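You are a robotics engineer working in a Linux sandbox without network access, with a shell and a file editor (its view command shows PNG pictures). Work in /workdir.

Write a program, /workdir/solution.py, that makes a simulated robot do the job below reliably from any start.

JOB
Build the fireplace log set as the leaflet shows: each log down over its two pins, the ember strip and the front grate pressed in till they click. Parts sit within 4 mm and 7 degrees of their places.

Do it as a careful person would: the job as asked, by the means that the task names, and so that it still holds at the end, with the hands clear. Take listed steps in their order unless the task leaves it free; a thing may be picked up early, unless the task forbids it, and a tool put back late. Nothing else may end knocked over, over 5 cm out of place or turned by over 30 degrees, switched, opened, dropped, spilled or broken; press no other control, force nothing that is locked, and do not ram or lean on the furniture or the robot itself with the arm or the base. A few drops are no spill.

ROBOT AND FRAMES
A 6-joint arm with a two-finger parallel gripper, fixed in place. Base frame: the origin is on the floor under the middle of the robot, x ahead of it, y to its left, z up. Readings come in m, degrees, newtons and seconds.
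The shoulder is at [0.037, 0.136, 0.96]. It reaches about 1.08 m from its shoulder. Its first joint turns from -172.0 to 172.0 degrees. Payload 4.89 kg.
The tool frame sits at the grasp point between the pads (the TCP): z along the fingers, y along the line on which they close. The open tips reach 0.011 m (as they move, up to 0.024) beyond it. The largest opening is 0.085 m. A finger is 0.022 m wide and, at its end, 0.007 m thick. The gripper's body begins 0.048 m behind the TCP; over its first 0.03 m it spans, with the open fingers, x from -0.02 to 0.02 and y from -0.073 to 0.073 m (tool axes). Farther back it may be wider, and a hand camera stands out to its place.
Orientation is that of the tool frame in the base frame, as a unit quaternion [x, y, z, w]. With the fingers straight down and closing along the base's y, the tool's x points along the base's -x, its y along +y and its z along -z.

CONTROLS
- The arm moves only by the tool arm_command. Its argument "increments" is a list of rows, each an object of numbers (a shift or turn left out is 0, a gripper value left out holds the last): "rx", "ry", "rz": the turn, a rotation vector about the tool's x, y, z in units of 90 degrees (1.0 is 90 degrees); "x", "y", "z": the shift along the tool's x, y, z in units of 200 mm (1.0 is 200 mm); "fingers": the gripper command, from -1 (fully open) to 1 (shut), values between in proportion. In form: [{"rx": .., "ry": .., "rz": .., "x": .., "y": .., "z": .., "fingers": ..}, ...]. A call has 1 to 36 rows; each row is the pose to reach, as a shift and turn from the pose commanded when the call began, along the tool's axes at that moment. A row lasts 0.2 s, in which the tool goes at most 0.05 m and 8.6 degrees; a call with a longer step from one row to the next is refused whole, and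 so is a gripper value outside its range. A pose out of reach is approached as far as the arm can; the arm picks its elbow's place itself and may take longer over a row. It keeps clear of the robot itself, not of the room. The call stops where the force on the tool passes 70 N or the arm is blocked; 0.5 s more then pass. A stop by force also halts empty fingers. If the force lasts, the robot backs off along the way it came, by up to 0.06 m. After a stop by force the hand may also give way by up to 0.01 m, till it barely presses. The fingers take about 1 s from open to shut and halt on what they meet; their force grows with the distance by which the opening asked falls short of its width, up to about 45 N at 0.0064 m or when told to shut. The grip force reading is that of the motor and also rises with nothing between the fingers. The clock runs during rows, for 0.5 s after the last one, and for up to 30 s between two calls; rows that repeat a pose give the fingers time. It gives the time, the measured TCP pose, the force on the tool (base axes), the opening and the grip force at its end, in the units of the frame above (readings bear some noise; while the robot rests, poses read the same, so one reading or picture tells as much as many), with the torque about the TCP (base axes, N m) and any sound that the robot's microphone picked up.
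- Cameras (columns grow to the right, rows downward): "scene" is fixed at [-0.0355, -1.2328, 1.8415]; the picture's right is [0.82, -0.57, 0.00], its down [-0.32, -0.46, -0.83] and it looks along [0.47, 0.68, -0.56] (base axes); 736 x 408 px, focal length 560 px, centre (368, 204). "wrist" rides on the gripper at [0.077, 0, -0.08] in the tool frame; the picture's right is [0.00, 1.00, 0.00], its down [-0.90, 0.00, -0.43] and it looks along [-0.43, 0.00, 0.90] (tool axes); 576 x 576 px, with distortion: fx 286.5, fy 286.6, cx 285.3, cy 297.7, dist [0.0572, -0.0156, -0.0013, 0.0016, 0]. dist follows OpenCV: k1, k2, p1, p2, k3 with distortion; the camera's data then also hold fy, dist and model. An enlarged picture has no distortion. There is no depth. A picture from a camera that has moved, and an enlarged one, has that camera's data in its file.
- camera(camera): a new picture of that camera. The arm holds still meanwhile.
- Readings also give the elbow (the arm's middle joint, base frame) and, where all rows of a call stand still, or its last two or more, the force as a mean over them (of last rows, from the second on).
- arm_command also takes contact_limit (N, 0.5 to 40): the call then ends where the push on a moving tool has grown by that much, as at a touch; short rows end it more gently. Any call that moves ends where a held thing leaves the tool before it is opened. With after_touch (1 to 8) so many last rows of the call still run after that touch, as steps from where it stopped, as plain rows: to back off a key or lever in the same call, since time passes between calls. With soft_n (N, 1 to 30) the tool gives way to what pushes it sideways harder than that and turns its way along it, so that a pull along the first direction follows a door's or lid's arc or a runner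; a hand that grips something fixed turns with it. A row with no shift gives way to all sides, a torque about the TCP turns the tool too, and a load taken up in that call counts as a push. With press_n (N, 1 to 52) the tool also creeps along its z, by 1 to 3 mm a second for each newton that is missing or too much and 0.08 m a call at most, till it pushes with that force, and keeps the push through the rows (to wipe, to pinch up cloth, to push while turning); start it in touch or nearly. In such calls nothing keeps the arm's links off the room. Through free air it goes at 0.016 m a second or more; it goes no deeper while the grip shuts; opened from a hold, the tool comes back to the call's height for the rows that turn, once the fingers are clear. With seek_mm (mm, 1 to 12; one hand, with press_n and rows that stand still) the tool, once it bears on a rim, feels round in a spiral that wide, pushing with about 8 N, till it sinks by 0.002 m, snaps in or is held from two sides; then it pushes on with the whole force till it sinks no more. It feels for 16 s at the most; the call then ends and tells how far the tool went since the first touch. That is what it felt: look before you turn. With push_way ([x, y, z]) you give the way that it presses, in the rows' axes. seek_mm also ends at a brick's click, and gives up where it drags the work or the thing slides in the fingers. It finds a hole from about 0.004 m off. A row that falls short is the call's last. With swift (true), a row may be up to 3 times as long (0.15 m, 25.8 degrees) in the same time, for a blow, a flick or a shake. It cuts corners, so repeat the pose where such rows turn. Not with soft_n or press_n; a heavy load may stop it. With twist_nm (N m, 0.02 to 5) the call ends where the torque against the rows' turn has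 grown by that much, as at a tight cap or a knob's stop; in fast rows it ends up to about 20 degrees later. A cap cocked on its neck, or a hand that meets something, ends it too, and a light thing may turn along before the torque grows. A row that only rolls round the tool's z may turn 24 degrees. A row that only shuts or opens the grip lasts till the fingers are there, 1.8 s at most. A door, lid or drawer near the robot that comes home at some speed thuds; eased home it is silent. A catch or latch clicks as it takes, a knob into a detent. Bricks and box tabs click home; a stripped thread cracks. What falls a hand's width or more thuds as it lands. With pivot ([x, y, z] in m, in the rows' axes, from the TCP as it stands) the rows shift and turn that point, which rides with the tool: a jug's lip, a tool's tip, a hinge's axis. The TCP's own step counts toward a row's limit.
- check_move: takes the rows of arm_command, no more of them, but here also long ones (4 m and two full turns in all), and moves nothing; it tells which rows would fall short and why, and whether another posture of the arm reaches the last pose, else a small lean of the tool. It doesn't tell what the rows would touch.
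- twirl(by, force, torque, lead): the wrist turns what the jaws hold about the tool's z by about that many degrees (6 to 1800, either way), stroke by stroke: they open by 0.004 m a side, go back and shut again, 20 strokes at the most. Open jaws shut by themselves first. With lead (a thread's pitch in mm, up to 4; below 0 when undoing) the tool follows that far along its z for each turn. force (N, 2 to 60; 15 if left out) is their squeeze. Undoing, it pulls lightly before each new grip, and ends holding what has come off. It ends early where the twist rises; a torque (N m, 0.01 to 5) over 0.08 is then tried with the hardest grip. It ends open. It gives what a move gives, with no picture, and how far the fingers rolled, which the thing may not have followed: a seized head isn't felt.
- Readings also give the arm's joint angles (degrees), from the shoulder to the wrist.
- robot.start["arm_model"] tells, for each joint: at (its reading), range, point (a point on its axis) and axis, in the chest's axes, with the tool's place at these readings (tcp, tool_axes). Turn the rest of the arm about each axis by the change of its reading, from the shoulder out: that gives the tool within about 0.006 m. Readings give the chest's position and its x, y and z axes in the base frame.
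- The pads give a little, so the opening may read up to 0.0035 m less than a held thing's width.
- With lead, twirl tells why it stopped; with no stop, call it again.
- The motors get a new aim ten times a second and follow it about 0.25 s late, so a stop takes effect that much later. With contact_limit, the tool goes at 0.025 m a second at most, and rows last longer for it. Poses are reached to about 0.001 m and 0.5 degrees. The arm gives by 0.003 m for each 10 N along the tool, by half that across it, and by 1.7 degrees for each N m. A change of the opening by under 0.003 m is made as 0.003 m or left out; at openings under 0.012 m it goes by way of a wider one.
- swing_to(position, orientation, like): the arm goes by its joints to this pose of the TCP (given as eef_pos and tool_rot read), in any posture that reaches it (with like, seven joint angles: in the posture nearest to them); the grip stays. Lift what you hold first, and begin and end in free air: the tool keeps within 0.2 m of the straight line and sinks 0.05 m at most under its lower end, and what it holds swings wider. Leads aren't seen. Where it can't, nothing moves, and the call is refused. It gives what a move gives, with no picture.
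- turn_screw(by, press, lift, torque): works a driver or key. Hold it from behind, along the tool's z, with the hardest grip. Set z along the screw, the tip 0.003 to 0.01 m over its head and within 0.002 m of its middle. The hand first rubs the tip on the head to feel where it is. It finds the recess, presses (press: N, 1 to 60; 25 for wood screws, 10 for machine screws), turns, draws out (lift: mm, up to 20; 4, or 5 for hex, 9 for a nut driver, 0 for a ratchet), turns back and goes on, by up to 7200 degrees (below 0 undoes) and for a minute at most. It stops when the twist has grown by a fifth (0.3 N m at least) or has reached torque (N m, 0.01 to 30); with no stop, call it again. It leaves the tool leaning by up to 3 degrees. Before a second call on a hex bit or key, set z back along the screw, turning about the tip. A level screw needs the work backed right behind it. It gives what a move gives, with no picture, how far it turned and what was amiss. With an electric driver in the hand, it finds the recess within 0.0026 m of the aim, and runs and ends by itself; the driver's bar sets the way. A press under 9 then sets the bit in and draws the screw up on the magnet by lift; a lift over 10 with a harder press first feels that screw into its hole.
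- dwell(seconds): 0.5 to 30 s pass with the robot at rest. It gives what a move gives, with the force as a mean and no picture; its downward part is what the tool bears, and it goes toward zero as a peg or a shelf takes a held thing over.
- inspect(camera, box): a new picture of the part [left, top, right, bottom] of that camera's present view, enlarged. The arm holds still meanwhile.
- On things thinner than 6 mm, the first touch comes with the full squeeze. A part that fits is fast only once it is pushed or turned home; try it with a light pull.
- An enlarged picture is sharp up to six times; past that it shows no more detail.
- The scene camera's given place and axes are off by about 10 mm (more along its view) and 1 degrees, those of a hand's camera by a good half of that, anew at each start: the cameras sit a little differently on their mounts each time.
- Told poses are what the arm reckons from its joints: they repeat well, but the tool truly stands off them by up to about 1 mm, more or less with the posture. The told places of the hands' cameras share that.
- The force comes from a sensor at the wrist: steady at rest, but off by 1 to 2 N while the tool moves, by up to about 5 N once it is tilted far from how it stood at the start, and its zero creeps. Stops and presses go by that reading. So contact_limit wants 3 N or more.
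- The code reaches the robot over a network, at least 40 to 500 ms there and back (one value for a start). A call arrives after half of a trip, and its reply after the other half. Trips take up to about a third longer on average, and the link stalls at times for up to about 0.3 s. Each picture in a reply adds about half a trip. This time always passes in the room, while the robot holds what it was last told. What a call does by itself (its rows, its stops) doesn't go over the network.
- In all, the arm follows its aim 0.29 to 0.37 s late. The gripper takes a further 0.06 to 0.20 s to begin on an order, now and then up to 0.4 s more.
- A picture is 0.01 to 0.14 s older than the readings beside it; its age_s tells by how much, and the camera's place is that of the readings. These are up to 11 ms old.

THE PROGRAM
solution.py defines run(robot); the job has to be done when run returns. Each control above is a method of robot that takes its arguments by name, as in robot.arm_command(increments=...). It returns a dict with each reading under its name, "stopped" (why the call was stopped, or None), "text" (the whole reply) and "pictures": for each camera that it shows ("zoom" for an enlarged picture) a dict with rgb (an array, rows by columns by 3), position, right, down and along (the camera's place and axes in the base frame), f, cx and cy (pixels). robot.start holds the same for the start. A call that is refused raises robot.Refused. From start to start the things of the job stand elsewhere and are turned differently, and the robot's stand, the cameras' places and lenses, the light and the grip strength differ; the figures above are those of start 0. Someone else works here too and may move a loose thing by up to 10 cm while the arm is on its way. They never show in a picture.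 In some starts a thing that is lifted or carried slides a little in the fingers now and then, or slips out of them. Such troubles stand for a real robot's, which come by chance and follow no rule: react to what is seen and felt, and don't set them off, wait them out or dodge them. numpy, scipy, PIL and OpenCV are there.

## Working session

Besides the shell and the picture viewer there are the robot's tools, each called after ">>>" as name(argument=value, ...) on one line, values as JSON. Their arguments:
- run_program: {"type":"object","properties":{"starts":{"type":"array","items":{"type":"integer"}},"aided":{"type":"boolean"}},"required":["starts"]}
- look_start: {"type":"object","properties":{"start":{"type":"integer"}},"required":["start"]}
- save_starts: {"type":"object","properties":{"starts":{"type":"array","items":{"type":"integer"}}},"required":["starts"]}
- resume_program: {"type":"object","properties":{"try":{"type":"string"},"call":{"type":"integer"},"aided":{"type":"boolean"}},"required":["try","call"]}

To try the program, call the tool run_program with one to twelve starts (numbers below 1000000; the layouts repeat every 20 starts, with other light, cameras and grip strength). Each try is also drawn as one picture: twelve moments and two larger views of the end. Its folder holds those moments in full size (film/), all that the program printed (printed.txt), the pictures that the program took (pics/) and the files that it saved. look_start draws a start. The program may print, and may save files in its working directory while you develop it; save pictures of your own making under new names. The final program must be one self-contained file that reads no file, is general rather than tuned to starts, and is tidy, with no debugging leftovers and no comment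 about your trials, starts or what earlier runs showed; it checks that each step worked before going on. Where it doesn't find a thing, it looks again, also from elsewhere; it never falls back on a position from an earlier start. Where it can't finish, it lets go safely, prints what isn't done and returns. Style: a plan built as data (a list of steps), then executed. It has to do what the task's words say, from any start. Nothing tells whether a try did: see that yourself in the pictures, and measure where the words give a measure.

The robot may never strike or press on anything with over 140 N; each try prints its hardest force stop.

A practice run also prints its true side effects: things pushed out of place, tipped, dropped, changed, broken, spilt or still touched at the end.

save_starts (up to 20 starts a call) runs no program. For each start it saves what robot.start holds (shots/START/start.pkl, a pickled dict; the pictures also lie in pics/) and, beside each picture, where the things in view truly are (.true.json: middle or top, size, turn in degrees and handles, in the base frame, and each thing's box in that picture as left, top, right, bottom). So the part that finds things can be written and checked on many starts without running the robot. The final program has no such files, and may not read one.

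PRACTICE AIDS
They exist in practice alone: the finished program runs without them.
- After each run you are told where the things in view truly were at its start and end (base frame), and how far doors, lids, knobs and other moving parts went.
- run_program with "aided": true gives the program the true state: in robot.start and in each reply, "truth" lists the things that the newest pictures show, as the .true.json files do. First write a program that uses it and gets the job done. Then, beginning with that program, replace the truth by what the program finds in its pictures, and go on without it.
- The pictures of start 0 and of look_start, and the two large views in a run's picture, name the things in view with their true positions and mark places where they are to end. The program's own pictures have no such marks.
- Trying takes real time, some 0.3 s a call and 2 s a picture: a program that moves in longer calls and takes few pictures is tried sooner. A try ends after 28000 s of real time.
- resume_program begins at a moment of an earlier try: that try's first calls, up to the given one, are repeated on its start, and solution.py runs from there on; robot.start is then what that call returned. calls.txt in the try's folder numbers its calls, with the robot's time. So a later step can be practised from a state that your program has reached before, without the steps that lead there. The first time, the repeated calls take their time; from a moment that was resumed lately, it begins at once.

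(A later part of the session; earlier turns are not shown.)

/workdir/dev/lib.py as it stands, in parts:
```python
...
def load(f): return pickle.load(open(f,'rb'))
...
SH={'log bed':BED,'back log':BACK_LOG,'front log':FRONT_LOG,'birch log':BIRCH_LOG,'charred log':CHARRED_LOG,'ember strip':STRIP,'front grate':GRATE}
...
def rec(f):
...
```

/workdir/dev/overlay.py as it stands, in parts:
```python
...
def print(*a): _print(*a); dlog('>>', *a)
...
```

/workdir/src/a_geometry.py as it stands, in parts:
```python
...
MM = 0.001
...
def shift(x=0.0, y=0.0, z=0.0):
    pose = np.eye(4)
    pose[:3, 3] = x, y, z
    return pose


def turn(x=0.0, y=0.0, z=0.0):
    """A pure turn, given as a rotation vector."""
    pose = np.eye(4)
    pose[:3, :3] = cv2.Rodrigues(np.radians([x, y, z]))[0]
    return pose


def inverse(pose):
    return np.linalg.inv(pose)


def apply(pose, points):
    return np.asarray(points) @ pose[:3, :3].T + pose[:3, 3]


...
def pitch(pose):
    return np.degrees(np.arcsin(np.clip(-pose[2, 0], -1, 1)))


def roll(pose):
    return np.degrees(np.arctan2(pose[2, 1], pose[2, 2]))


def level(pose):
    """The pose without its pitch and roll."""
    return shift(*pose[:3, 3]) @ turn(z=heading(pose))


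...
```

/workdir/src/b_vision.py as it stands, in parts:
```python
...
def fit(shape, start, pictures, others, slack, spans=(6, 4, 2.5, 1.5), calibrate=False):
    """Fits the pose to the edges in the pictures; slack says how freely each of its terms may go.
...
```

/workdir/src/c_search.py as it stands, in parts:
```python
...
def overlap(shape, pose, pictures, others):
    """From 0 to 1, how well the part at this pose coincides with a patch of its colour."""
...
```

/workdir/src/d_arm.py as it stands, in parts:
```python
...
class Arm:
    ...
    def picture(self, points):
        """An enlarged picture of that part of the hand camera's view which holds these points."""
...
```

View /workdir/pics/m.png

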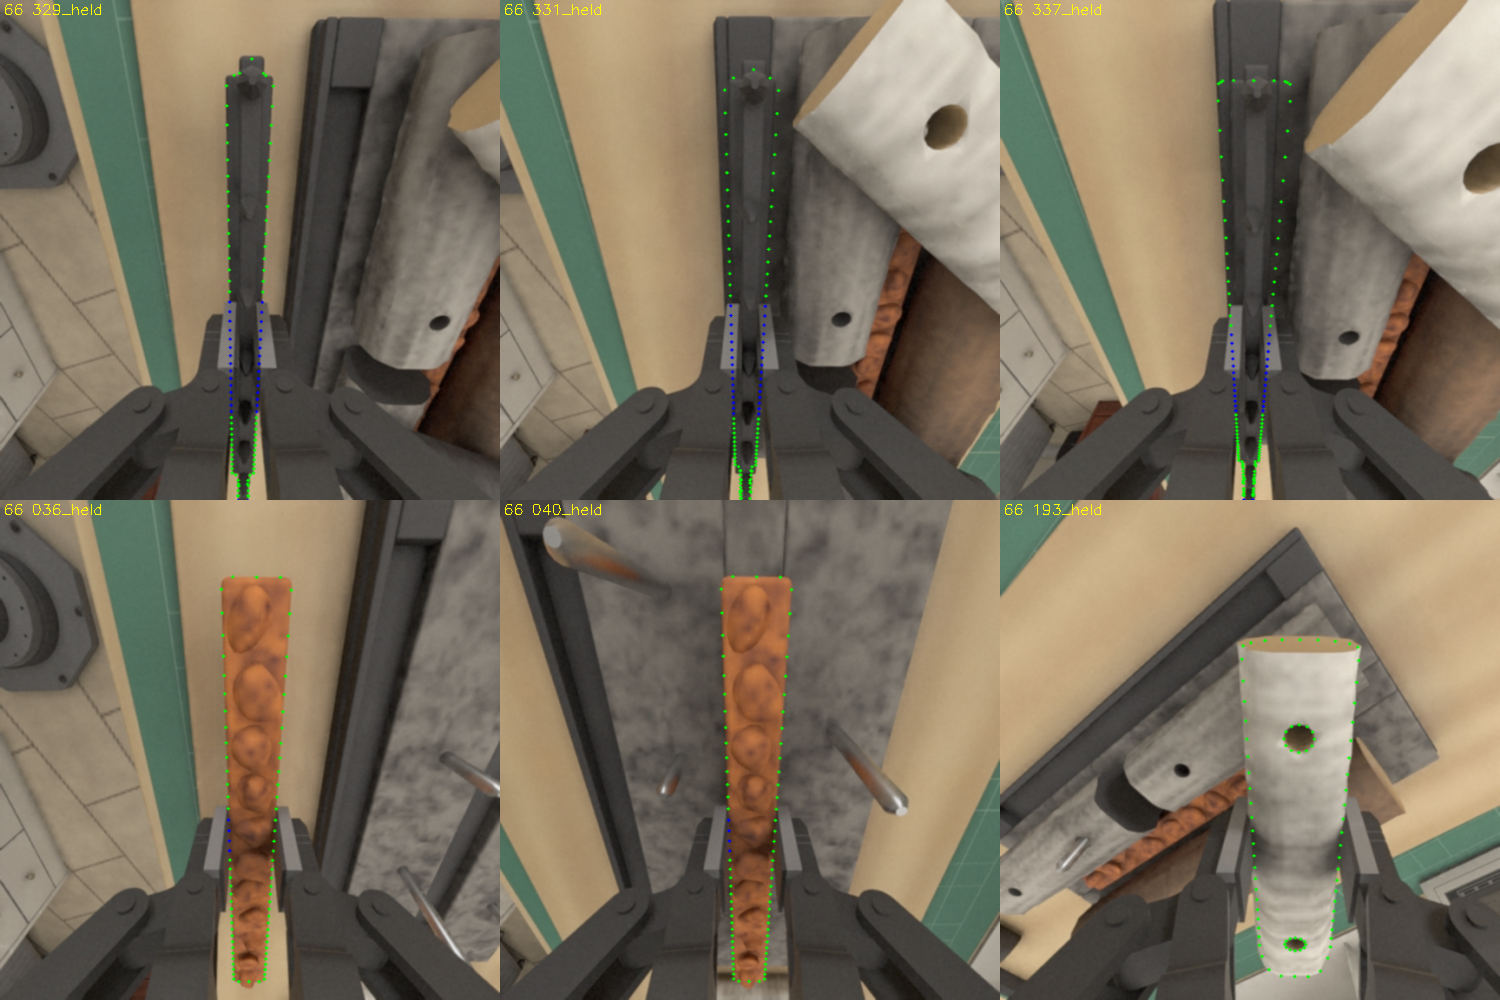

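```bash
cd /workdir && grep -h -B1 -A2 "left the tool\|thud" runs/01[1-4]_start*/dev.txt | cut -c1-230 | head -70; grep -c . runs/014_start*/dev.txt
```

```text
163 306s last front log 1.70 [-254.7   79.8    0.2] h90.0 p-0.0 r-1.3  | err [-0.2  0.1 -0.3] -0.5 tilt 0
   call 168 318.7 ['stopped in row 6: the held thing left the tool; the commanded pose is now the measured one']
>> right front log: it slipped out of the fingers
   call 169 319.7 ['stopped in row 3: the held thing left the tool; the commanded pose is now the measured one']
--
30 60s last ember strip 1.95 [   0.1 -121.8  -10. ] h0.0 p0.0 r-0.0  | err [ 0.  -0.4 -0.1] 0.3 tilt 0
   call 35 72.5 ['stopped in row 9: the held thing left the tool; the commanded pose is now the measured one']
>> ember strip: it slipped out of the fingers
45 91s bed log bed 0.68 [ 0.4  0.3 -0. ] h0.0 p-0.0 r0.0 
--
306 614s lay front grate 0.00 [-280.   -15.   -12.2] h90.0 p0.0 r0.0 
   call 307 615.7 ['stopped in row 5: the held thing left the tool; the commanded pose is now the measured one']
>> front grate: it slipped out of the fingers
313 629s bed log bed 0.59 [-2.1  0.2  0. ] h0.1 p0.0 r0.0 
--
397 793s bed log bed 0.86 [-0.6  0.5  0. ] h-0.0 p0.0 r-0.0 
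   call 399 797.0 ['stopped in row 7: the held thing left the tool; the commanded pose is now the measured one']
>> front grate: it slipped out of the fingers
409 816s bed log bed 0.61 [-2.1  1.5  0. ] h0.0 p0.0 r0.0 
--
124 275s lay ember strip 0.00 [ -20. -120.  -10.] h-0.0 p-0.0 r90.0 
   call 125 277.4 ['stopped in row 3: the held thing left the tool; the commanded pose is now the measured one']
>> ember strip: it slipped out of the fingers
132 291s bed log bed 0.73 [-0.2  0.1  0. ] h-0.0 p-0.0 r-0.0 
--
141 313s last ember strip 1.85 [ -22.5 -108.   -10.1] h-0.4 p-0.0 r90.0  | err [-0.1 -0.7 -0.4] 0.2 tilt 90
   call 146 325.9 ['stopped in row 7: the held thing left the tool; the commanded pose is now the measured one']
>> ember strip: it slipped out of the fingers
156 346s bed log bed 0.71 [ 0.  -0.1  0. ] h0.0 p0.0 r-0.0 
--
165 367s last ember strip 1.84 [-22.5 -99.7 -10. ] h-0.6 p-0.0 r90.0  | err [ 0.2 -0.3 -0.4] -0.0 tilt 90
   call 170 380.1 ['stopped in row 5: the held thing left the tool; the commanded pose is now the measured one']
>> ember strip: it slipped out of the fingers
180 400s bed log bed 0.71 [-0.1 -0.1 -0. ] h-0.0 p0.0 r-0.0 
--
30 62s last ember strip 1.86 [ -40.5 -135.5   -9.9] h17.7 p-0.0 r90.0  | err [0.5 0.1 0.5] 0.2 tilt 90
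   call 35 73.5 ['stopped in row 4: the held thing left the tool; the commanded pose is now the measured one']
>> ember strip: it slipped out of the fingers
45 92s bed log bed 0.73 [ 0.   0.1 -0. ] h-0.0 p-0.0 r0.0 
--
54 111s last ember strip 1.85 [ -41.8 -131.4  -10. ] h17.9 p-0.0 r90.0  | err [0.6 0.3 0.4] 0.3 tilt 90
   call 59 122.8 ['stopped in row 4: the held thing left the tool; the commanded pose is now the measured one']
>> ember strip: it slipped out of the fingers
69 141s bed log bed 0.73 [-0.1 -0.  -0. ] h0.0 p0.0 r0.0 
--
78 161s last ember strip 1.87 [ -43.  -126.9   -9.9] h17.8 p-0.0 r90.0  | err [ 0.  -0.5  0.4] 0.3 tilt 90
   call 83 172.8 ['stopped in row 4: the held thing left the tool; the commanded pose is now the measured one']
>> ember strip: it slipped out of the fingers
93 191s bed log bed 0.74 [-0.3 -0.1 -0. ] h-0.0 p-0.0 r0.0 
--
102 211s last ember strip 1.86 [ -44.9 -121.9  -10. ] h17.9 p-0.0 r90.0  | err [ 0.1 -0.6  0.4] 0.3 tilt 90
   call 107 222.3 ['stopped in row 4: the held thing left the tool; the commanded pose is now the measured one']
>> ember strip: it slipped out of the fingers
117 241s bed log bed 0.73 [-0.2  0.9 -0. ] h0.2 p0.0 r-0.0 
--
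126 261s last ember strip 1.87 [ -46.  -118.9  -10. ] h17.0 p-0.0 r90.0  | err [ 0.1 -0.6  0.4] 0.5 tilt 90
   call 131 272.9 ['stopped in row 5: the held thing left the tool; the commanded pose is now the measured one']
>> ember strip: it slipped out of the fingers
141 291s bed log bed 0.73 [ 0.1  2.  -0. ] h0.5 p0.0 r-0.0 
--
150 311s last ember strip 1.86 [ -45.5 -119.5  -10. ] h18.3 p-0.0 r90.0  | err [ 0.5 -0.   0.4] -0.3 tilt 90
   call 155 322.6 ['stopped in row 5: the held thing left the tool; the commanded pose is now the measured one']
>> ember strip: it slipped out of the fingers
165 341s bed log bed 0.72 [ 0.2  2.5 -0. ] h0.7 p0.0 r-0.0 
--
174 361s last ember strip 1.86 [ -46.2 -117.1  -10. ] h17.4 p-0.0 r90.0  | err [ 0.9 -0.4  0.4] -0.2 tilt 90
   call 179 372.4 ['stopped in row 5: the held thing left the tool; the commanded pose is now the measured one']
>> ember strip: it slipped out of the fingers
189 390s bed log bed 0.74 [ 0.4  3.5 -0. ] h0.9 p0.0 r-0.0 
--
runs/014_start60/dev.txt:99
runs/014_start62/dev.txt:232
runs/014_start63/dev.txt:254
runs/014_start64/dev.txt:209
runs/014_start65/dev.txt:182
runs/014_start66/dev.txt:121
runs/014_start67/dev.txt:253
runs/014_start72/dev.txt:67
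runs/014_start73/dev.txt:75
runs/014_start75/dev.txt:74
```

```bash
cd /workdir/dev && cat > t12.py <<'E'
from lib import *
import collections
rows=collections.defaultdict(list)
for f in sorted(glob.glob('../runs/014_start*/*_held.pkl')):
    d=load(f); sh=SH[d['name']]; tr=[t for t in d['pictures'][0]['truth'] or [] if t['name']==d['name']]
    if not tr: continue
    bulk=np.concatenate([s.corners for s in sh.bulk]); mid=(bulk.min(0)+bulk.max(0))/2
    t=min(tr,key=lambda t:np.linalg.norm(np.array(t['centre'])-d['pose'][:3,3]))
    e=lambda p:(apply(p,mid)-t['centre'])@level(p)[:3,:3]/MM
    rows[d['name']].append((f[13:15]+f[-13:-9],e(d['expected']),e(d['pose']),pitch(d['expected']),pitch(d['pose']),t['tilt']))
for n,r in rows.items():
    E=np.array([x[1] for x in r]);F=np.array([x[2] for x in r])
    print(n,len(r),'exp med',np.median(E,0),'mad',np.median(abs(E-np.median(E,0)),0),'fit med',np.median(F,0),'mad',np.median(abs(F-np.median(F,0)),0))
    for x in r:
        if n!='front grate' and (abs(x[1]-np.median(E,0)).max()>2 or abs(x[2]-np.median(E,0)).max()>2): print('   ',x[0],x[1],x[2],'%.1f %.1f'%x[3:5],x[5])
E
python3 t12.py
```

```text
ember strip 30 exp med [ 0.59 -2.15 -0.48] mad [0.49 1.41 0.48] fit med [ 0.87 -1.24  2.02] mad [1.14 1.04 3.19]
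    ta/036 [ 0.75 -0.07 -0.47] [ 0.74  0.03 -2.01] -0.0 -0.2 0
    ta/040 [ 0.26  0.46 -1.84] [ 0.31  0.48 -1.1 ] 0.3 -0.2 0
    ta/040 [-0.59  0.1  -0.98] [-0.53  0.03 -0.38] 0.2 0.1 1
    ta/040 [ 0.65  0.47 -2.67] [ 0.61  0.5  -2.48] 0.1 0.5 0
    ta/064 [ 0.68  0.35 -1.08] [ 0.68  0.36 -0.91] 0.0 0.2 1
    ta/036 [-0.8  -0.1  -1.67] [-0.42 -0.23 -2.26] 0.0 -0.2 0
    ta/040 [-0.32  0.2  -2.66] [-0.33  0.24 -3.01] -0.2 0.0 0
    ta/036 [ 0.27 -0.22 -0.1 ] [ 0.95  0.18 -1.84] -0.0 0.4 0
    ta/040 [ 0.91  0.66 -2.16] [ 1.    0.79 -1.18] 0.0 -0.1 0
    ta/036 [-0.19 -2.22  0.73] [ 0.01 -1.76  4.51] -0.0 3.2 102
    ta/065 [ 0.44 -2.71 -0.03] [ 0.7  -2.48  2.47] 0.2 2.4 101
    ta/095 [ 0.53 -2.86 -0.5 ] [ 2.46 -2.51  2.01] 0.0 3.0 102
    ta/124 [ 0.86 -2.49  1.04] [ 2.28 -1.58  7.51] 0.0 5.3 103
    ta/036 [ 0.84 -3.21 -0.87] [ 2.31 -2.25  4.69] 0.1 5.7 97
    ta/064 [ 0.   -2.2  -0.75] [ 4.46 -1.14  6.67] -0.0 4.5 98
    ta/092 [86.4  -2.4   0.12] [86.7  -1.67  2.03] -0.2 4.1 98
    ta/121 [ 0.18 -3.37  0.03] [ 1.1  -2.39  4.91] 0.1 5.2 97
    ta/149 [ 0.73 -3.59 -0.33] [ 1.32 -2.35  8.44] -0.0 6.1 90
    ta/177 [ 1.   -3.61 -0.86] [ 0.79 -2.87  2.24] -0.1 3.5 98
    ta/206 [-0.07 -2.1  -0.16] [ 1.44 -1.34  6.22] 0.0 6.4 98
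    ta/234 [ 1.16 -3.35 -0.26] [ 3.23 -2.62  3.35] -0.0 5.1 98
    ta/262 [ 1.41 -2.4   0.15] [ 3.27 -1.54  5.64] 0.0 6.2 98
    ta/290 [ 1.32 -3.07 -0.49] [ 2.65 -2.27  4.6 ] -0.1 5.8 98
    ta/318 [ 2.14 -2.88 -0.44] [ 3.96 -2.03  5.63] -0.0 6.1 97
    ta/346 [ 1.43 -2.59 -1.48] [ 3.21 -1.87  5.07] -0.0 6.2 98
back log 14 exp med [-0.51 -0.04  0.16] mad [0.78 0.28 0.5 ] fit med [-1.55  0.4   0.95] mad [0.76 0.42 0.24]
    ta/087 [-2.34  0.5   1.43] [-3.22  0.45  1.92] -0.1 0.0 1
    ta/088 [-2.97  0.24  0.38] [-2.42  0.54  0.67] -0.1 0.6 1
    ta/110 [-2.63  0.5   1.  ] [-1.72  0.69  0.87] 0.1 0.3 1
front log 28 exp med [ 0.09 -0.1  -1.09] mad [0.62 0.4  0.5 ] fit med [ 1.17 -0.07 -1.59] mad [0.56 0.34 0.58]
    ta/123 [ 1.55 -0.08 -1.44] [ 2.29 -0.09 -2.02] 0.0 -0.5 1
    ta/158 [ 2.36 -0.11 -2.03] [ 3.42 -0.15 -2.94] 0.1 -0.7 1
    ta/124 [ 2.21 -0.09 -2.27] [ 1.94 -0.13 -2.03] -0.3 -0.2 1
    ta/120 [ 2.05 -0.27 -1.09] [ 2.19 -0.04 -1.21] 0.1 -0.1 1
birch log 12 exp med [ 0.89 -0.09 -1.1 ] mad [0.72 0.48 0.86] fit med [ 1.41  0.08 -2.08] mad [0.35 0.38 0.78]
    ta/254 [-1.42 -1.3  -0.21] [-0.5  -1.04 -1.51] 0.0 -0.5 0
    ta/215 [ 1.8  -0.46 -2.86] [ 2.13 -0.38 -3.27] 0.1 -0.3 2
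    ta/187 [-0.59  0.46 -1.42] [ 1.13  0.58 -3.99] 0.0 -1.6 0
    ta/191 [ 1.64 -0.24 -3.93] [ 1.83 -0.19 -4.16] -0.0 -0.2 2
charred log 12 exp med [-0.01  0.01 -0.4 ] mad [0.49 0.56 0.71] fit med [-0.04  0.08 -1.06] mad [0.35 0.58 0.78]
    ta/224 [-0.2  -0.06 -2.29] [-0.09  0.11 -2.43] -0.0 -0.1 2
front grate 178 exp med [ 0.49 -0.23 -0.26] mad [1.   0.35 1.72] fit med [ 1.73 -0.27  1.21] mad [1.31 0.41 2.98]
```

```bash
cd /workdir/dev && cat > t13.py <<'E'
from lib import *
import collections
def held_pose(shape, expected, picture):
    def slid(along, down, swing):
        return picture.tool @ shift(along * MM, 0, down * MM) @ turn(y=swing) @ inverse(picture.tool) @ expected
    def attempt(start, slack, spans):
        pose, support = fit(shape, start, [picture], [], slack, spans)
        return overlap(shape, pose, [picture], []) + support, pose
    starts = sorted((slid(*slide) for slide in itertools.product(range(-32, 33, 8), (0, 5, 10), (-16, -8, 0, 8, 16))),
                    key=lambda pose: -overlap(shape, pose, [picture], []))
    slack = (10, 1, 10, 10 if len(shape.holes) else 0.2, 10, 0.3)
    free = max((attempt(start, slack, (6, 4, 2.5, 1.5, 1)) for start in [expected, *starts[:5]]), key=lambda r: r[0])
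    still = attempt(expected, (0.25, 0.25, 0.25, 0.3, 0.1, 0.1), (2, 1.5, 1))
    return still, free
rng=np.random.default_rng(0)
seen=collections.Counter()
for f in sorted(glob.glob('../runs/014_start*/*_held.pkl')):
    d=load(f); sh=SH[d['name']]; tr=[t for t in d['pictures'][0]['truth'] or [] if t['name']==d['name']]
    if not tr: continue
    bulk=np.concatenate([s.corners for s in sh.bulk]); mid=(bulk.min(0)+bulk.max(0))/2
    t=min(tr,key=lambda t:np.linalg.norm(np.array(t['centre'])-d['pose'][:3,3]))
    e=lambda p:(apply(p,mid)-t['centre'])@level(p)[:3,:3]/MM
    if abs(roll(d['expected']))>20 or abs(e(d['expected'])).max()>2 or abs(abs(pitch(d['expected']))-t['tilt'])>1.5: continue
    over=abs((inverse(d['bed'])@d['pose'])[1,3])<.07 and abs((inverse(d['bed'])@d['pose'])[0,3])<.15
    key=d['name'],over; seen[key]+=1
    if seen[key]>4: continue
    d=rec(f); p=d['P'][0]; out=''
    for k,s in enumerate([(0,0,0),(3*rng.choice([-1,1]),0,0),(0,5,0),(rng.uniform(-26,26),rng.uniform(0,7),rng.uniform(-10,10))]):
        true=d['expected']; exp=inverse(p.tool@shift(s[0]*MM,0,s[1]*MM)@turn(y=s[2])@inverse(p.tool))@true
        t0=time.time(); still,free=held_pose(sh,exp,p)
        er=inverse(true)@free[1]
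        out+=f' | {still[0]:.2f} {free[0]:.2f} {er[0,3]/MM:5.1f}{er[2,3]/MM:5.1f}{pitch(er):5.1f}'
    print(f[17:19],f[-12:-9],d['name'][:6],int(over),out,np.round(s),'%.1f'%(time.time()-t0))
E
python3 t13.py | sort -k3,4
```

```text
60 084 back l 0  | 1.65 1.67  -0.3  0.4  0.8 | 1.52 1.69  -0.4  0.4  0.8 | 1.22 1.66  -0.2  0.3  0.8 | 1.26 1.54 -29.2  0.3  1.9 [2. 7. 6.] 0.6
60 088 back l 1  | 1.69 1.67  -0.7  0.9  0.7 | 1.56 1.68  -0.6  0.9  0.7 | 1.28 1.67  -0.7  0.9  0.7 | 1.02 1.55 -42.2  1.6  0.6 [-26.   6.  -9.] 0.6
62 083 back l 0  | 1.61 1.67  -0.4  0.6  0.7 | 1.55 1.68  -1.6  1.5  1.0 | 1.32 1.67  -0.4  0.6  0.7 | 1.21 1.67  -0.4  0.7  0.7 [-1.  6.  9.] 0.5
63 084 back l 0  | 1.59 1.61  -1.7  1.2  0.7 | 1.50 1.64  -0.5  0.7  0.9 | 1.33 1.61  -1.7  1.2  0.7 | 1.11 1.64   0.2  0.5  1.2 [-25.   6.  10.] 0.5
64 106 back l 0  | 1.60 1.71  -1.9  0.9  0.7 | 1.54 1.70  -2.0  1.0  0.7 | 1.36 1.71  -2.0  1.1  0.8 | 1.10 1.71  -1.9  0.9  0.6 [-8.  3.  9.] 0.5
65 085 back l 1  | 1.82 1.82  -0.2  0.4  0.3 | 1.73 1.82  -0.1  0.3  0.2 | 1.23 1.82  -0.2  0.4  0.3 | 1.20 1.82  -0.2  0.4  0.2 [-11.   3.   6.] 0.5
66 086 back l 1  | 1.84 1.83   0.4  0.0  0.4 | 1.76 1.83   0.6 -0.1  0.2 | 1.18 1.83   0.4  0.0  0.4 | 1.08 1.83   0.5 -0.1  0.3 [ -4.   6. -10.] 0.5
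62 190 birch  0  | 1.03 1.02   2.4  2.4 -6.8 | 0.86 1.00   2.5  2.4 -7.0 | 0.82 1.01   2.3  2.7 -6.8 | 0.59 1.01   2.4  2.6 -6.8 [15.  2.  8.] 0.5
63 254 birch  0  | 1.12 1.10   0.9 -1.3 -0.6 | 0.86 1.11   0.6 -0.9 -0.3 | 0.83 1.11   0.4 -0.7 -0.1 | 0.69 1.10   0.8 -1.1 -0.4 [17.  3. -5.] 0.5
64 211 birch  0  | 1.26 1.25   1.5 -2.4 -1.7 | 1.04 1.26   1.6 -2.5 -1.8 | 0.87 1.26   1.7 -2.6 -1.9 | 0.99 1.25   1.6 -2.4 -1.8 [ 3.  2. -5.] 0.5
65 187 birch  0  | 1.19 1.18   1.7 -2.6 -1.6 | 0.98 1.19   1.8 -2.7 -1.7 | 0.88 1.18   2.1 -3.0 -2.0 | 0.73 1.18   1.8 -2.6 -1.7 [ 7.  7. -3.] 0.5
63 258 birch  1  | 0.97 0.89   0.7 -0.9 -0.6 | 0.76 0.88   1.1 -1.4 -1.0 | 0.80 0.94  -0.1  0.2  0.1 | 0.60 0.90   0.8 -0.9 -0.7 [16.  6. -5.] 0.5
66 193 birch  1  | 1.04 1.04  -0.1  0.1  0.1 | 0.90 1.02   0.0 -0.0 -0.0 | 0.75 1.05  -0.3  0.4  0.3 | 0.80 1.06  -0.3  0.4  0.2 [-7.  1.  3.] 0.6
67 190 birch  1  | 1.03 1.05  -0.3  0.2  0.2 | 0.77 1.05  -0.5  0.3  0.3 | 0.77 1.06  -0.7  0.4  0.4 | 0.54 0.98   1.0 -0.8 -0.4 [19.  0. -2.] 0.5
62 223 charre 0  | 1.82 1.83   1.0 -1.2 -0.8 | 1.54 1.81   1.1 -1.4 -0.9 | 1.41 1.83   1.0 -1.2 -0.8 | 1.10 1.82   1.0 -1.2 -0.8 [-23.   2.  -7.] 0.5
63 287 charre 0  | 1.82 1.85   0.8 -1.5 -0.5 | 1.62 1.85   0.7 -1.4 -0.5 | 1.38 1.85   0.8 -1.5 -0.5 | 1.27 1.85   0.9 -1.7 -0.7 [-3.  7. -9.] 0.5
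64 244 charre 0  | 1.83 1.85   0.7 -1.2 -0.7 | 1.64 1.86   0.6 -1.1 -0.6 | 1.51 1.85   0.7 -1.1 -0.7 | 1.40 1.85   0.4 -0.8 -0.4 [-14.   1.  -4.] 0.5
65 220 charre 0  | 1.72 1.77   0.8 -1.7 -0.7 | 1.47 1.77   0.3 -1.1 -0.3 | 1.43 1.76   0.5 -1.3 -0.4 | 1.23 1.76   0.3 -1.1 -0.2 [ 5.  6. -7.] 0.6
62 227 charre 1  | 1.80 1.81  -0.4  0.4  0.2 | 1.40 1.82  -0.5  0.6  0.4 | 1.33 1.81  -0.6  0.7  0.5 | 1.16 1.81  -0.6  0.7  0.5 [15.  2. -9.] 0.5
63 291 charre 1  | 1.77 1.77  -0.2  0.3  0.2 | 1.39 1.77  -0.2  0.2  0.2 | 1.33 1.77  -0.2  0.3  0.2 | 1.20 1.76   0.2 -0.2 -0.1 [12.  4. -9.] 0.5
64 248 charre 1  | 1.83 1.82  -0.1  0.2  0.2 | 1.44 1.81  -0.1  0.1  0.2 | 1.50 1.82  -0.1  0.1  0.2 | 1.28 1.82  -0.1  0.1  0.1 [4. 4. 6.] 0.5
66 226 charre 1  | 1.79 1.82  -0.5  0.6  0.4 | 1.46 1.82  -0.3  0.4  0.3 | 1.37 1.82  -0.5  0.6  0.4 | 1.33 1.81  -0.2  0.2  0.1 [11.  7. -7.] 0.4
60 036 ember  0  | 1.83 1.91  -0.0 -2.2 -0.3 | 1.76 1.87  -0.0 -2.0 -0.2 | 1.46 1.89  -0.0 -1.9 -0.2 | 1.16 1.86   0.0 -1.9 -0.2 [-12.   0. -10.] 0.4
62 036 ember  0  | 1.91 1.92   0.2 -1.1 -0.5 | 1.79 1.94   0.2 -1.3 -0.5 | 1.33 1.93   0.2 -0.9 -0.5 | 1.57 1.93   0.2 -1.3 -0.4 [ 8.  5. -2.] 0.4
63 036 ember  0  | 1.75 1.89  -0.9 -5.7  2.6 | 1.66 1.85  -0.9 -5.6  2.5 | 1.63 1.81  -0.5 -2.7  0.5 | 1.33 1.87  -0.9 -5.3  2.6 [-20.   5.   9.] 0.4
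64 060 ember  0  | 1.94 1.93  -0.5 -1.0 -0.5 | 1.82 1.94  -0.5 -1.0 -0.5 | 1.70 1.93  -0.5 -1.0 -0.5 | 1.60 1.95  -0.5 -1.2 -0.6 [-25.   5.   0.] 0.4
60 040 ember  1  | 1.85 1.86  -0.0  0.2 -0.7 | 1.79 1.87   0.1  0.5 -0.5 | 1.68 1.87   0.1  1.0 -0.4 | 1.42 1.86  -0.0 -0.2  0.1 [16.  6.  2.] 0.5
62 040 ember  1  | 1.87 1.90   0.1  0.6 -0.1 | 1.81 1.91   0.0  0.4 -0.1 | 1.70 1.90   0.1  0.6 -0.1 | 1.50 1.89   0.1  0.4 -0.2 [-19.   5.   1.] 0.4
64 064 ember  1  | 1.87 1.87  -0.0 -0.3  0.4 | 1.75 1.87   0.0 -0.0  0.2 | 1.61 1.87  -0.0 -0.3  0.4 | 1.48 1.85   0.0 -0.1  0.4 [22.  0.  7.] 0.4
66 040 ember  1  | 1.88 1.88  -0.0  0.1  0.1 | 1.78 1.88   0.0  0.2  0.1 | 1.71 1.89   0.0  0.3  0.1 | 1.13 1.88  -0.0 -0.1  0.2 [-5.  6. -9.] 0.4
60 119 front  0  | 1.39 1.37   1.2 -1.1 -0.6 | 1.13 1.32   1.5 -1.3 -0.8 | 0.99 1.37   0.7 -0.6 -0.3 | 0.79 1.38  -0.4  0.4  0.4 [-17.   6.   1.] 0.5
60 155 front  0  | 1.29 1.28   0.7 -1.4 -0.6 | 1.03 1.29   0.4 -1.1 -0.4 | 0.78 1.28   0.2 -0.9 -0.3 | 0.93 1.23   1.1 -1.7 -0.8 [9. 5. 2.] 0.5
62 118 front  0  | 1.45 1.45   0.7 -1.0 -0.6 | 1.21 1.45   0.6 -0.8 -0.5 | 1.02 1.45   0.4 -0.7 -0.4 | 1.00 1.46  -0.0 -0.3 -0.1 [-7.  4. -4.] 0.5
62 154 front  0  | 1.33 1.25   1.3 -1.7 -1.1 | 1.09 1.24   1.8 -2.1 -1.4 | 0.90 1.30   0.8 -1.2 -0.8 | 0.71 1.24   1.6 -2.0 -1.3 [-14.   4.  -8.] 0.5
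62 256 front  0  | 1.57 1.63  -1.6 -6.6 -1.2 | 1.50 1.62  -1.1 -3.7 -2.1 | 1.25 1.61  -1.0 -4.0 -1.9 | 1.05 1.63  -1.0 -3.8 -2.9 [-5.  1. -8.] 0.9
62 299 front  0  | 1.32 1.40  -0.4 -3.8 -0.2 | 1.29 1.40  -0.7 -7.8  0.1 | 1.11 1.40  -0.4 -3.8 -0.2 | 0.87 1.37  -0.3 -3.6 -1.0 [-10.   5.  -6.] 0.8
62 341 front  0  | 1.28 1.39  -0.4 -4.7 -0.7 | 1.26 1.39  -0.2 -4.6 -0.6 | 1.04 1.39  -0.4 -4.7 -0.7 | 1.21 1.37  -0.4 -5.0 -0.9 [-0.  3.  2.] 0.8
62 383 front  0  | 1.18 1.38  -0.5 -5.4 -1.2 | 1.10 1.35  -0.3 -8.2 -0.9 | 1.03 1.38  -0.5 -5.4 -1.2 | 1.02 1.39  -0.0 -4.3 -1.7 [12.  5.  9.] 0.8
60 123 front  1  | 1.21 1.16   0.7 -0.6 -0.5 | 0.97 1.14   1.0 -0.9 -0.7 | 0.86 1.16   0.3 -0.2 -0.3 | 0.73 1.19  -1.9  1.8  1.1 [-10.   3.  -9.] 0.5
60 159 front  1  | 1.16 1.18  -0.1  0.0  0.0 | 1.01 1.20  -0.3  0.2  0.1 | 0.90 1.20  -0.5  0.5  0.3 | 0.86 1.16  -0.3  0.2  0.1 [-6.  7. 10.] 0.6
62 122 front  1  | 1.27 1.26   0.2 -0.3  0.0 | 1.08 1.23   0.7 -0.7 -0.3 | 0.99 1.28  -0.2  0.1  0.3 | 0.91 1.29  -0.1 -0.0  0.2 [-8.  3.  8.] 0.5
62 301 front  1  | 0.96 0.88  24.0 -0.7  0.3 | 0.96 0.86 -15.0  0.4  1.7 | 0.95 1.05 -11.6  2.4 22.0 | 0.85 0.97 -16.8 -9.7 29.9 [23.  3. -8.] 0.8
62 307 front  1  | 0.96 0.90  32.0 -0.6  1.2 | 0.96 0.93 -16.1 -9.2 23.9 | 0.98 0.92  32.7  6.4  5.1 | 0.89 0.94  46.8 -5.9 -1.0 [22.  3.  9.] 0.8
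62 343 front  1  | 0.94 0.81   1.0 -0.9  1.8 | 0.96 0.96 -13.5 -4.1 21.6 | 0.92 0.83 -10.8  8.8  5.1 | 0.81 0.90  53.6 -5.5  3.1 [23.  3.  5.] 0.8
62 349 front  1  | 0.95 0.91 -15.8 -7.2 22.5 | 0.91 0.95 -15.5 -6.4 20.6 | 0.94 0.97 -13.1  2.3 22.7 | 0.89 0.98 -11.7  8.5 15.8 [-0.  4.  6.] 0.9
63 159 front  1  | 1.15 1.17   9.3 -8.7 -7.2 | 0.98 1.17   9.2 -8.6 -6.9 | 0.93 1.17   9.0 -8.4 -6.9 | 0.68 1.18   8.8 -8.2 -6.7 [24.  1.  9.] 0.5
```

```bash
cd /workdir && cat dev/exp1.py; head -12 runs/014_start72/dev.txt | cut -c1-200; head -12 runs/014_start73/dev.txt | cut -c1-200;  head -8 runs/014_start75/dev.txt | cut -c1-200; sed -n 28,40p runs/014_start73/calls.txt | cut -c1-200; python3 -c "
import pickle;d=pickle.load(open('runs/014_start73/030_last.pkl','rb'));print([t for t in d['pictures'][0]['truth'] if 'strip' in t['name']])"
```

```text
def run(robot):
    job = Job.__new__(Job); r = Spy(robot)
    robot.start['pictures'] = {'wrist': None}
    job.arm = a = Arm(r)
    p0 = a.pose @ shift(.7*MM, 1*MM); z0 = p0[2,3]
    send = a.send
    for opt in (dict(soft_n=2), dict()):
      for dx,dy,dyaw in [(0,0,0),(0,2,0),(0,-2,0),(0,3,0),(0,-3,0),(2,0,0),(-2,0,0),(3,0,0),(-3,0,0),(0,0,2),(0,0,0)]:
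        g = p0 @ shift(dx*MM, dy*MM) @ turn(z=dyaw)
        a.send = send
        a.move(g); e0 = (inverse(p0) @ a.pose)[:3,3]/MM; f0 = a.force
        out = []
        a.send = lambda rows, goal, **k: send(rows, goal, **k, **opt)
        for k in range(2):
            ok = a.move(shift(z=g[2,3]-.022-a.aim[2,3]) @ a.aim, pace=1.5*MM, touch=12)
            out.append(f"{(inverse(p0) @ a.pose)[:3,3]/MM} {rotation_vector(inverse(p0) @ a.pose)} F{a.force-f0}")
            if ok: break
        _print(opt,(dx,dy,dyaw), e0[:2], ok, ' | '.join(out))
        a.send = send
        a.move(shift(z=z0-a.pose[2,3]) @ a.pose, pace=4*MM)
21 45s bed log bed 0.70 [-0.3 -0.3  0. ] h0.0 p0.0 r-0.0 
21 survey ember s -9,-103 r90 ; charred 286,-30 r-3 ; front l -265,-76 r-0 ; front l -255,79 r-1 ; back lo -351,-1 r2 ; front g 355,0 r-0 ; birch l 215,30 r-0
27 60s examine ember strip 1.78 [  -8.1 -102.4  -10.1] h0.8 p-0.0 r90.0  | err [-0.8 -0.8 -0.5] -0.5 tilt 90
30 68s last ember strip 1.83 [  -7.9 -102.3  -10.1] h0.8 p-0.0 r90.0  | err [-0.6 -1.1 -0.5] -0.5 tilt 90
36 81s held ember strip 1.10 [  -8.9 -101.3   20.9] h1.0 p3.2 r90.3 slid [ 0.2  3.8 -0.5] [-0.   0.  -3.2] w22.0 | err [-1.8 -0.1  4.5] 0.7 tilt 102
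36 81s lay ember strip 0.00 [ -20. -120.  -10.] h-0.0 p-0.0 r90.0 
>> ember strip: it slipped out of the fingers
50 110s bed log bed 0.70 [-0.3 -0.   0. ] h-0.0 p0.0 r-0.0 
50 survey ember s -20,-115 r90 ; charred 286,-29 r-2 ; front l -265,-75 r-1 ; front l -255,79 r-0 ; back lo -351,-1 r2 ; birch l 215,31 r-0 ; front g 355,1 r-0
56 124s examine ember strip 1.79 [ -18.9 -114.9  -10. ] h-0.4 p-0.0 r90.0  | err [-0.8 -0.6 -0.4] 0.3 tilt 90
59 131s last ember strip 1.82 [ -18.6 -114.4  -10. ] h-0.4 p-0.0 r90.0  | err [-0.3 -0.9 -0.4] 0.3 tilt 90
65 145s held ember strip 1.09 [ -18.7 -114.6   19.9] h-0.3 p2.4 r90.0 slid [ 0.2  2.5 -0.2] [-0.   0.  -2.3] w22.7 | err [-2.4 -0.8  2.5] 0.3 tilt 101
21 45s bed log bed 0.76 [ 0.1  0.2 -0. ] h0.0 p-0.0 r0.0 
21 survey ember s -27,-125 r90 ; charred 285,-29 r-2 ; front l -265,-75 r-0 ; front l -255,80 r-0 ; front g 355,0 r-0 ; back lo -351,-0 r2 ; birch l 215,31 r-0
27 61s examine ember strip 1.79 [ -25.5 -124.9   -9.9] h12.2 p0.0 r90.0  | err [-0.7 -1.8 -0.6] 0.4 tilt 90
30 68s last ember strip 1.85 [ -26.  -124.3   -9.9] h12.1 p0.0 r90.0  | err [-0.1 -1.3 -0.6] 0.3 tilt 90
36 81s held ember strip 1.16 [ -24.5 -123.9   23.3] h12.2 p5.7 r90.2 slid [ 1.5  5.6 -1. ] [-0.  -0.1 -5.6] w23.6 | err [-1.7 -2.8  4.7] 0.4 tilt 97
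36 81s lay ember strip 0.00 [ -20. -120.  -10.] h-0.0 p0.0 r90.0 
49 108s bed log bed 0.77 [ 0.5  0.1 -0. ] h0.0 p0.0 r0.0 
49 survey ember s -21,-114 r0 ; charred 286,-30 r-2 ; front l -265,-75 r-0 ; front l -255,80 r-1 ; front g 356,0 r-0 ; back lo -350,-0 r2 ; birch l 216,31 r-0
55 122s examine ember strip 1.79 [ -21.2 -114.5   -9.9] h0.1 p0.0 r90.0  | err [-1.3 -0.3 -0.5] 0.3 tilt 90
58 129s last ember strip 1.83 [ -20.7 -113.6   -9.9] h0.1 p0.0 r90.0  | err [-0.4 -0.7 -0.5] 0.3 tilt 90
64 142s held ember strip 1.31 [ -16.9 -113.3   25.3] h0.1 p4.5 r90.1 slid [ 4.5  7.4 -1.1] [-0.  -0.1 -4.5] w23.6 | err [-1.  -4.5  6.7] 0.2 tilt 98
64 142s lay ember strip 0.00 [ -20. -120.  -10.] h-0.0 p0.0 r90.0 
21 42s bed log bed 0.74 [ 0.1 -0.2 -0. ] h-0.0 p-0.0 r0.0 
21 survey charred 285,-30 r-0 ; front l -265,-75 r-0 ; ember s -42,-136 r90 ; front l -255,80 r-0 ; front g 384,-11 r-98 ; birch l 215,30 r-0 ; back lo -351,-0 r2
27 55s examine ember strip 1.78 [ -40.3 -136.    -9.9] h17.7 p-0.0 r90.0  | err [-0.1 -0.   0.5] 0.2 tilt 90
30 62s last ember strip 1.86 [ -40.5 -135.5   -9.9] h17.7 p-0.0 r90.0  | err [0.5 0.1 0.5] 0.2 tilt 90
   call 35 73.5 ['stopped in row 4: the held thing left the tool; the commanded pose is now the measured one']
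>> ember strip: it slipped out of the fingers
45 92s bed log bed 0.73 [ 0.   0.1 -0. ] h-0.0 p-0.0 r0.0 
45 survey charred 285,-30 r-3 ; ember s -44,-132 r90 ; front l -265,-75 r-0 ; front l -255,80 r-0 ; front g 384,-11 r-98 ; birch l 215,30 r-1 ; back lo -351,-0 r2
28 66.1 s arm_command
29 67.9 s arm_command
30 68.3 s inspect
31 70.5 s arm_command
32 74.0 s arm_command
33 76.6 s arm_command
34 78.6 s arm_command
35 81.4 s arm_command
36 81.8 s inspect
37 84.0 s arm_command
38 85.8 s arm_command
39 88.0 s arm_command
40 90.0 s arm_command
[{'name': 'ember strip', 'centre': [0.636, -0.08, 0.76], 'size': [0.22, 0.02, 0.026], 'yaw': -77.0, 'tilt': 90, 'foot_top_z': [0.75, 0.77]}]
```

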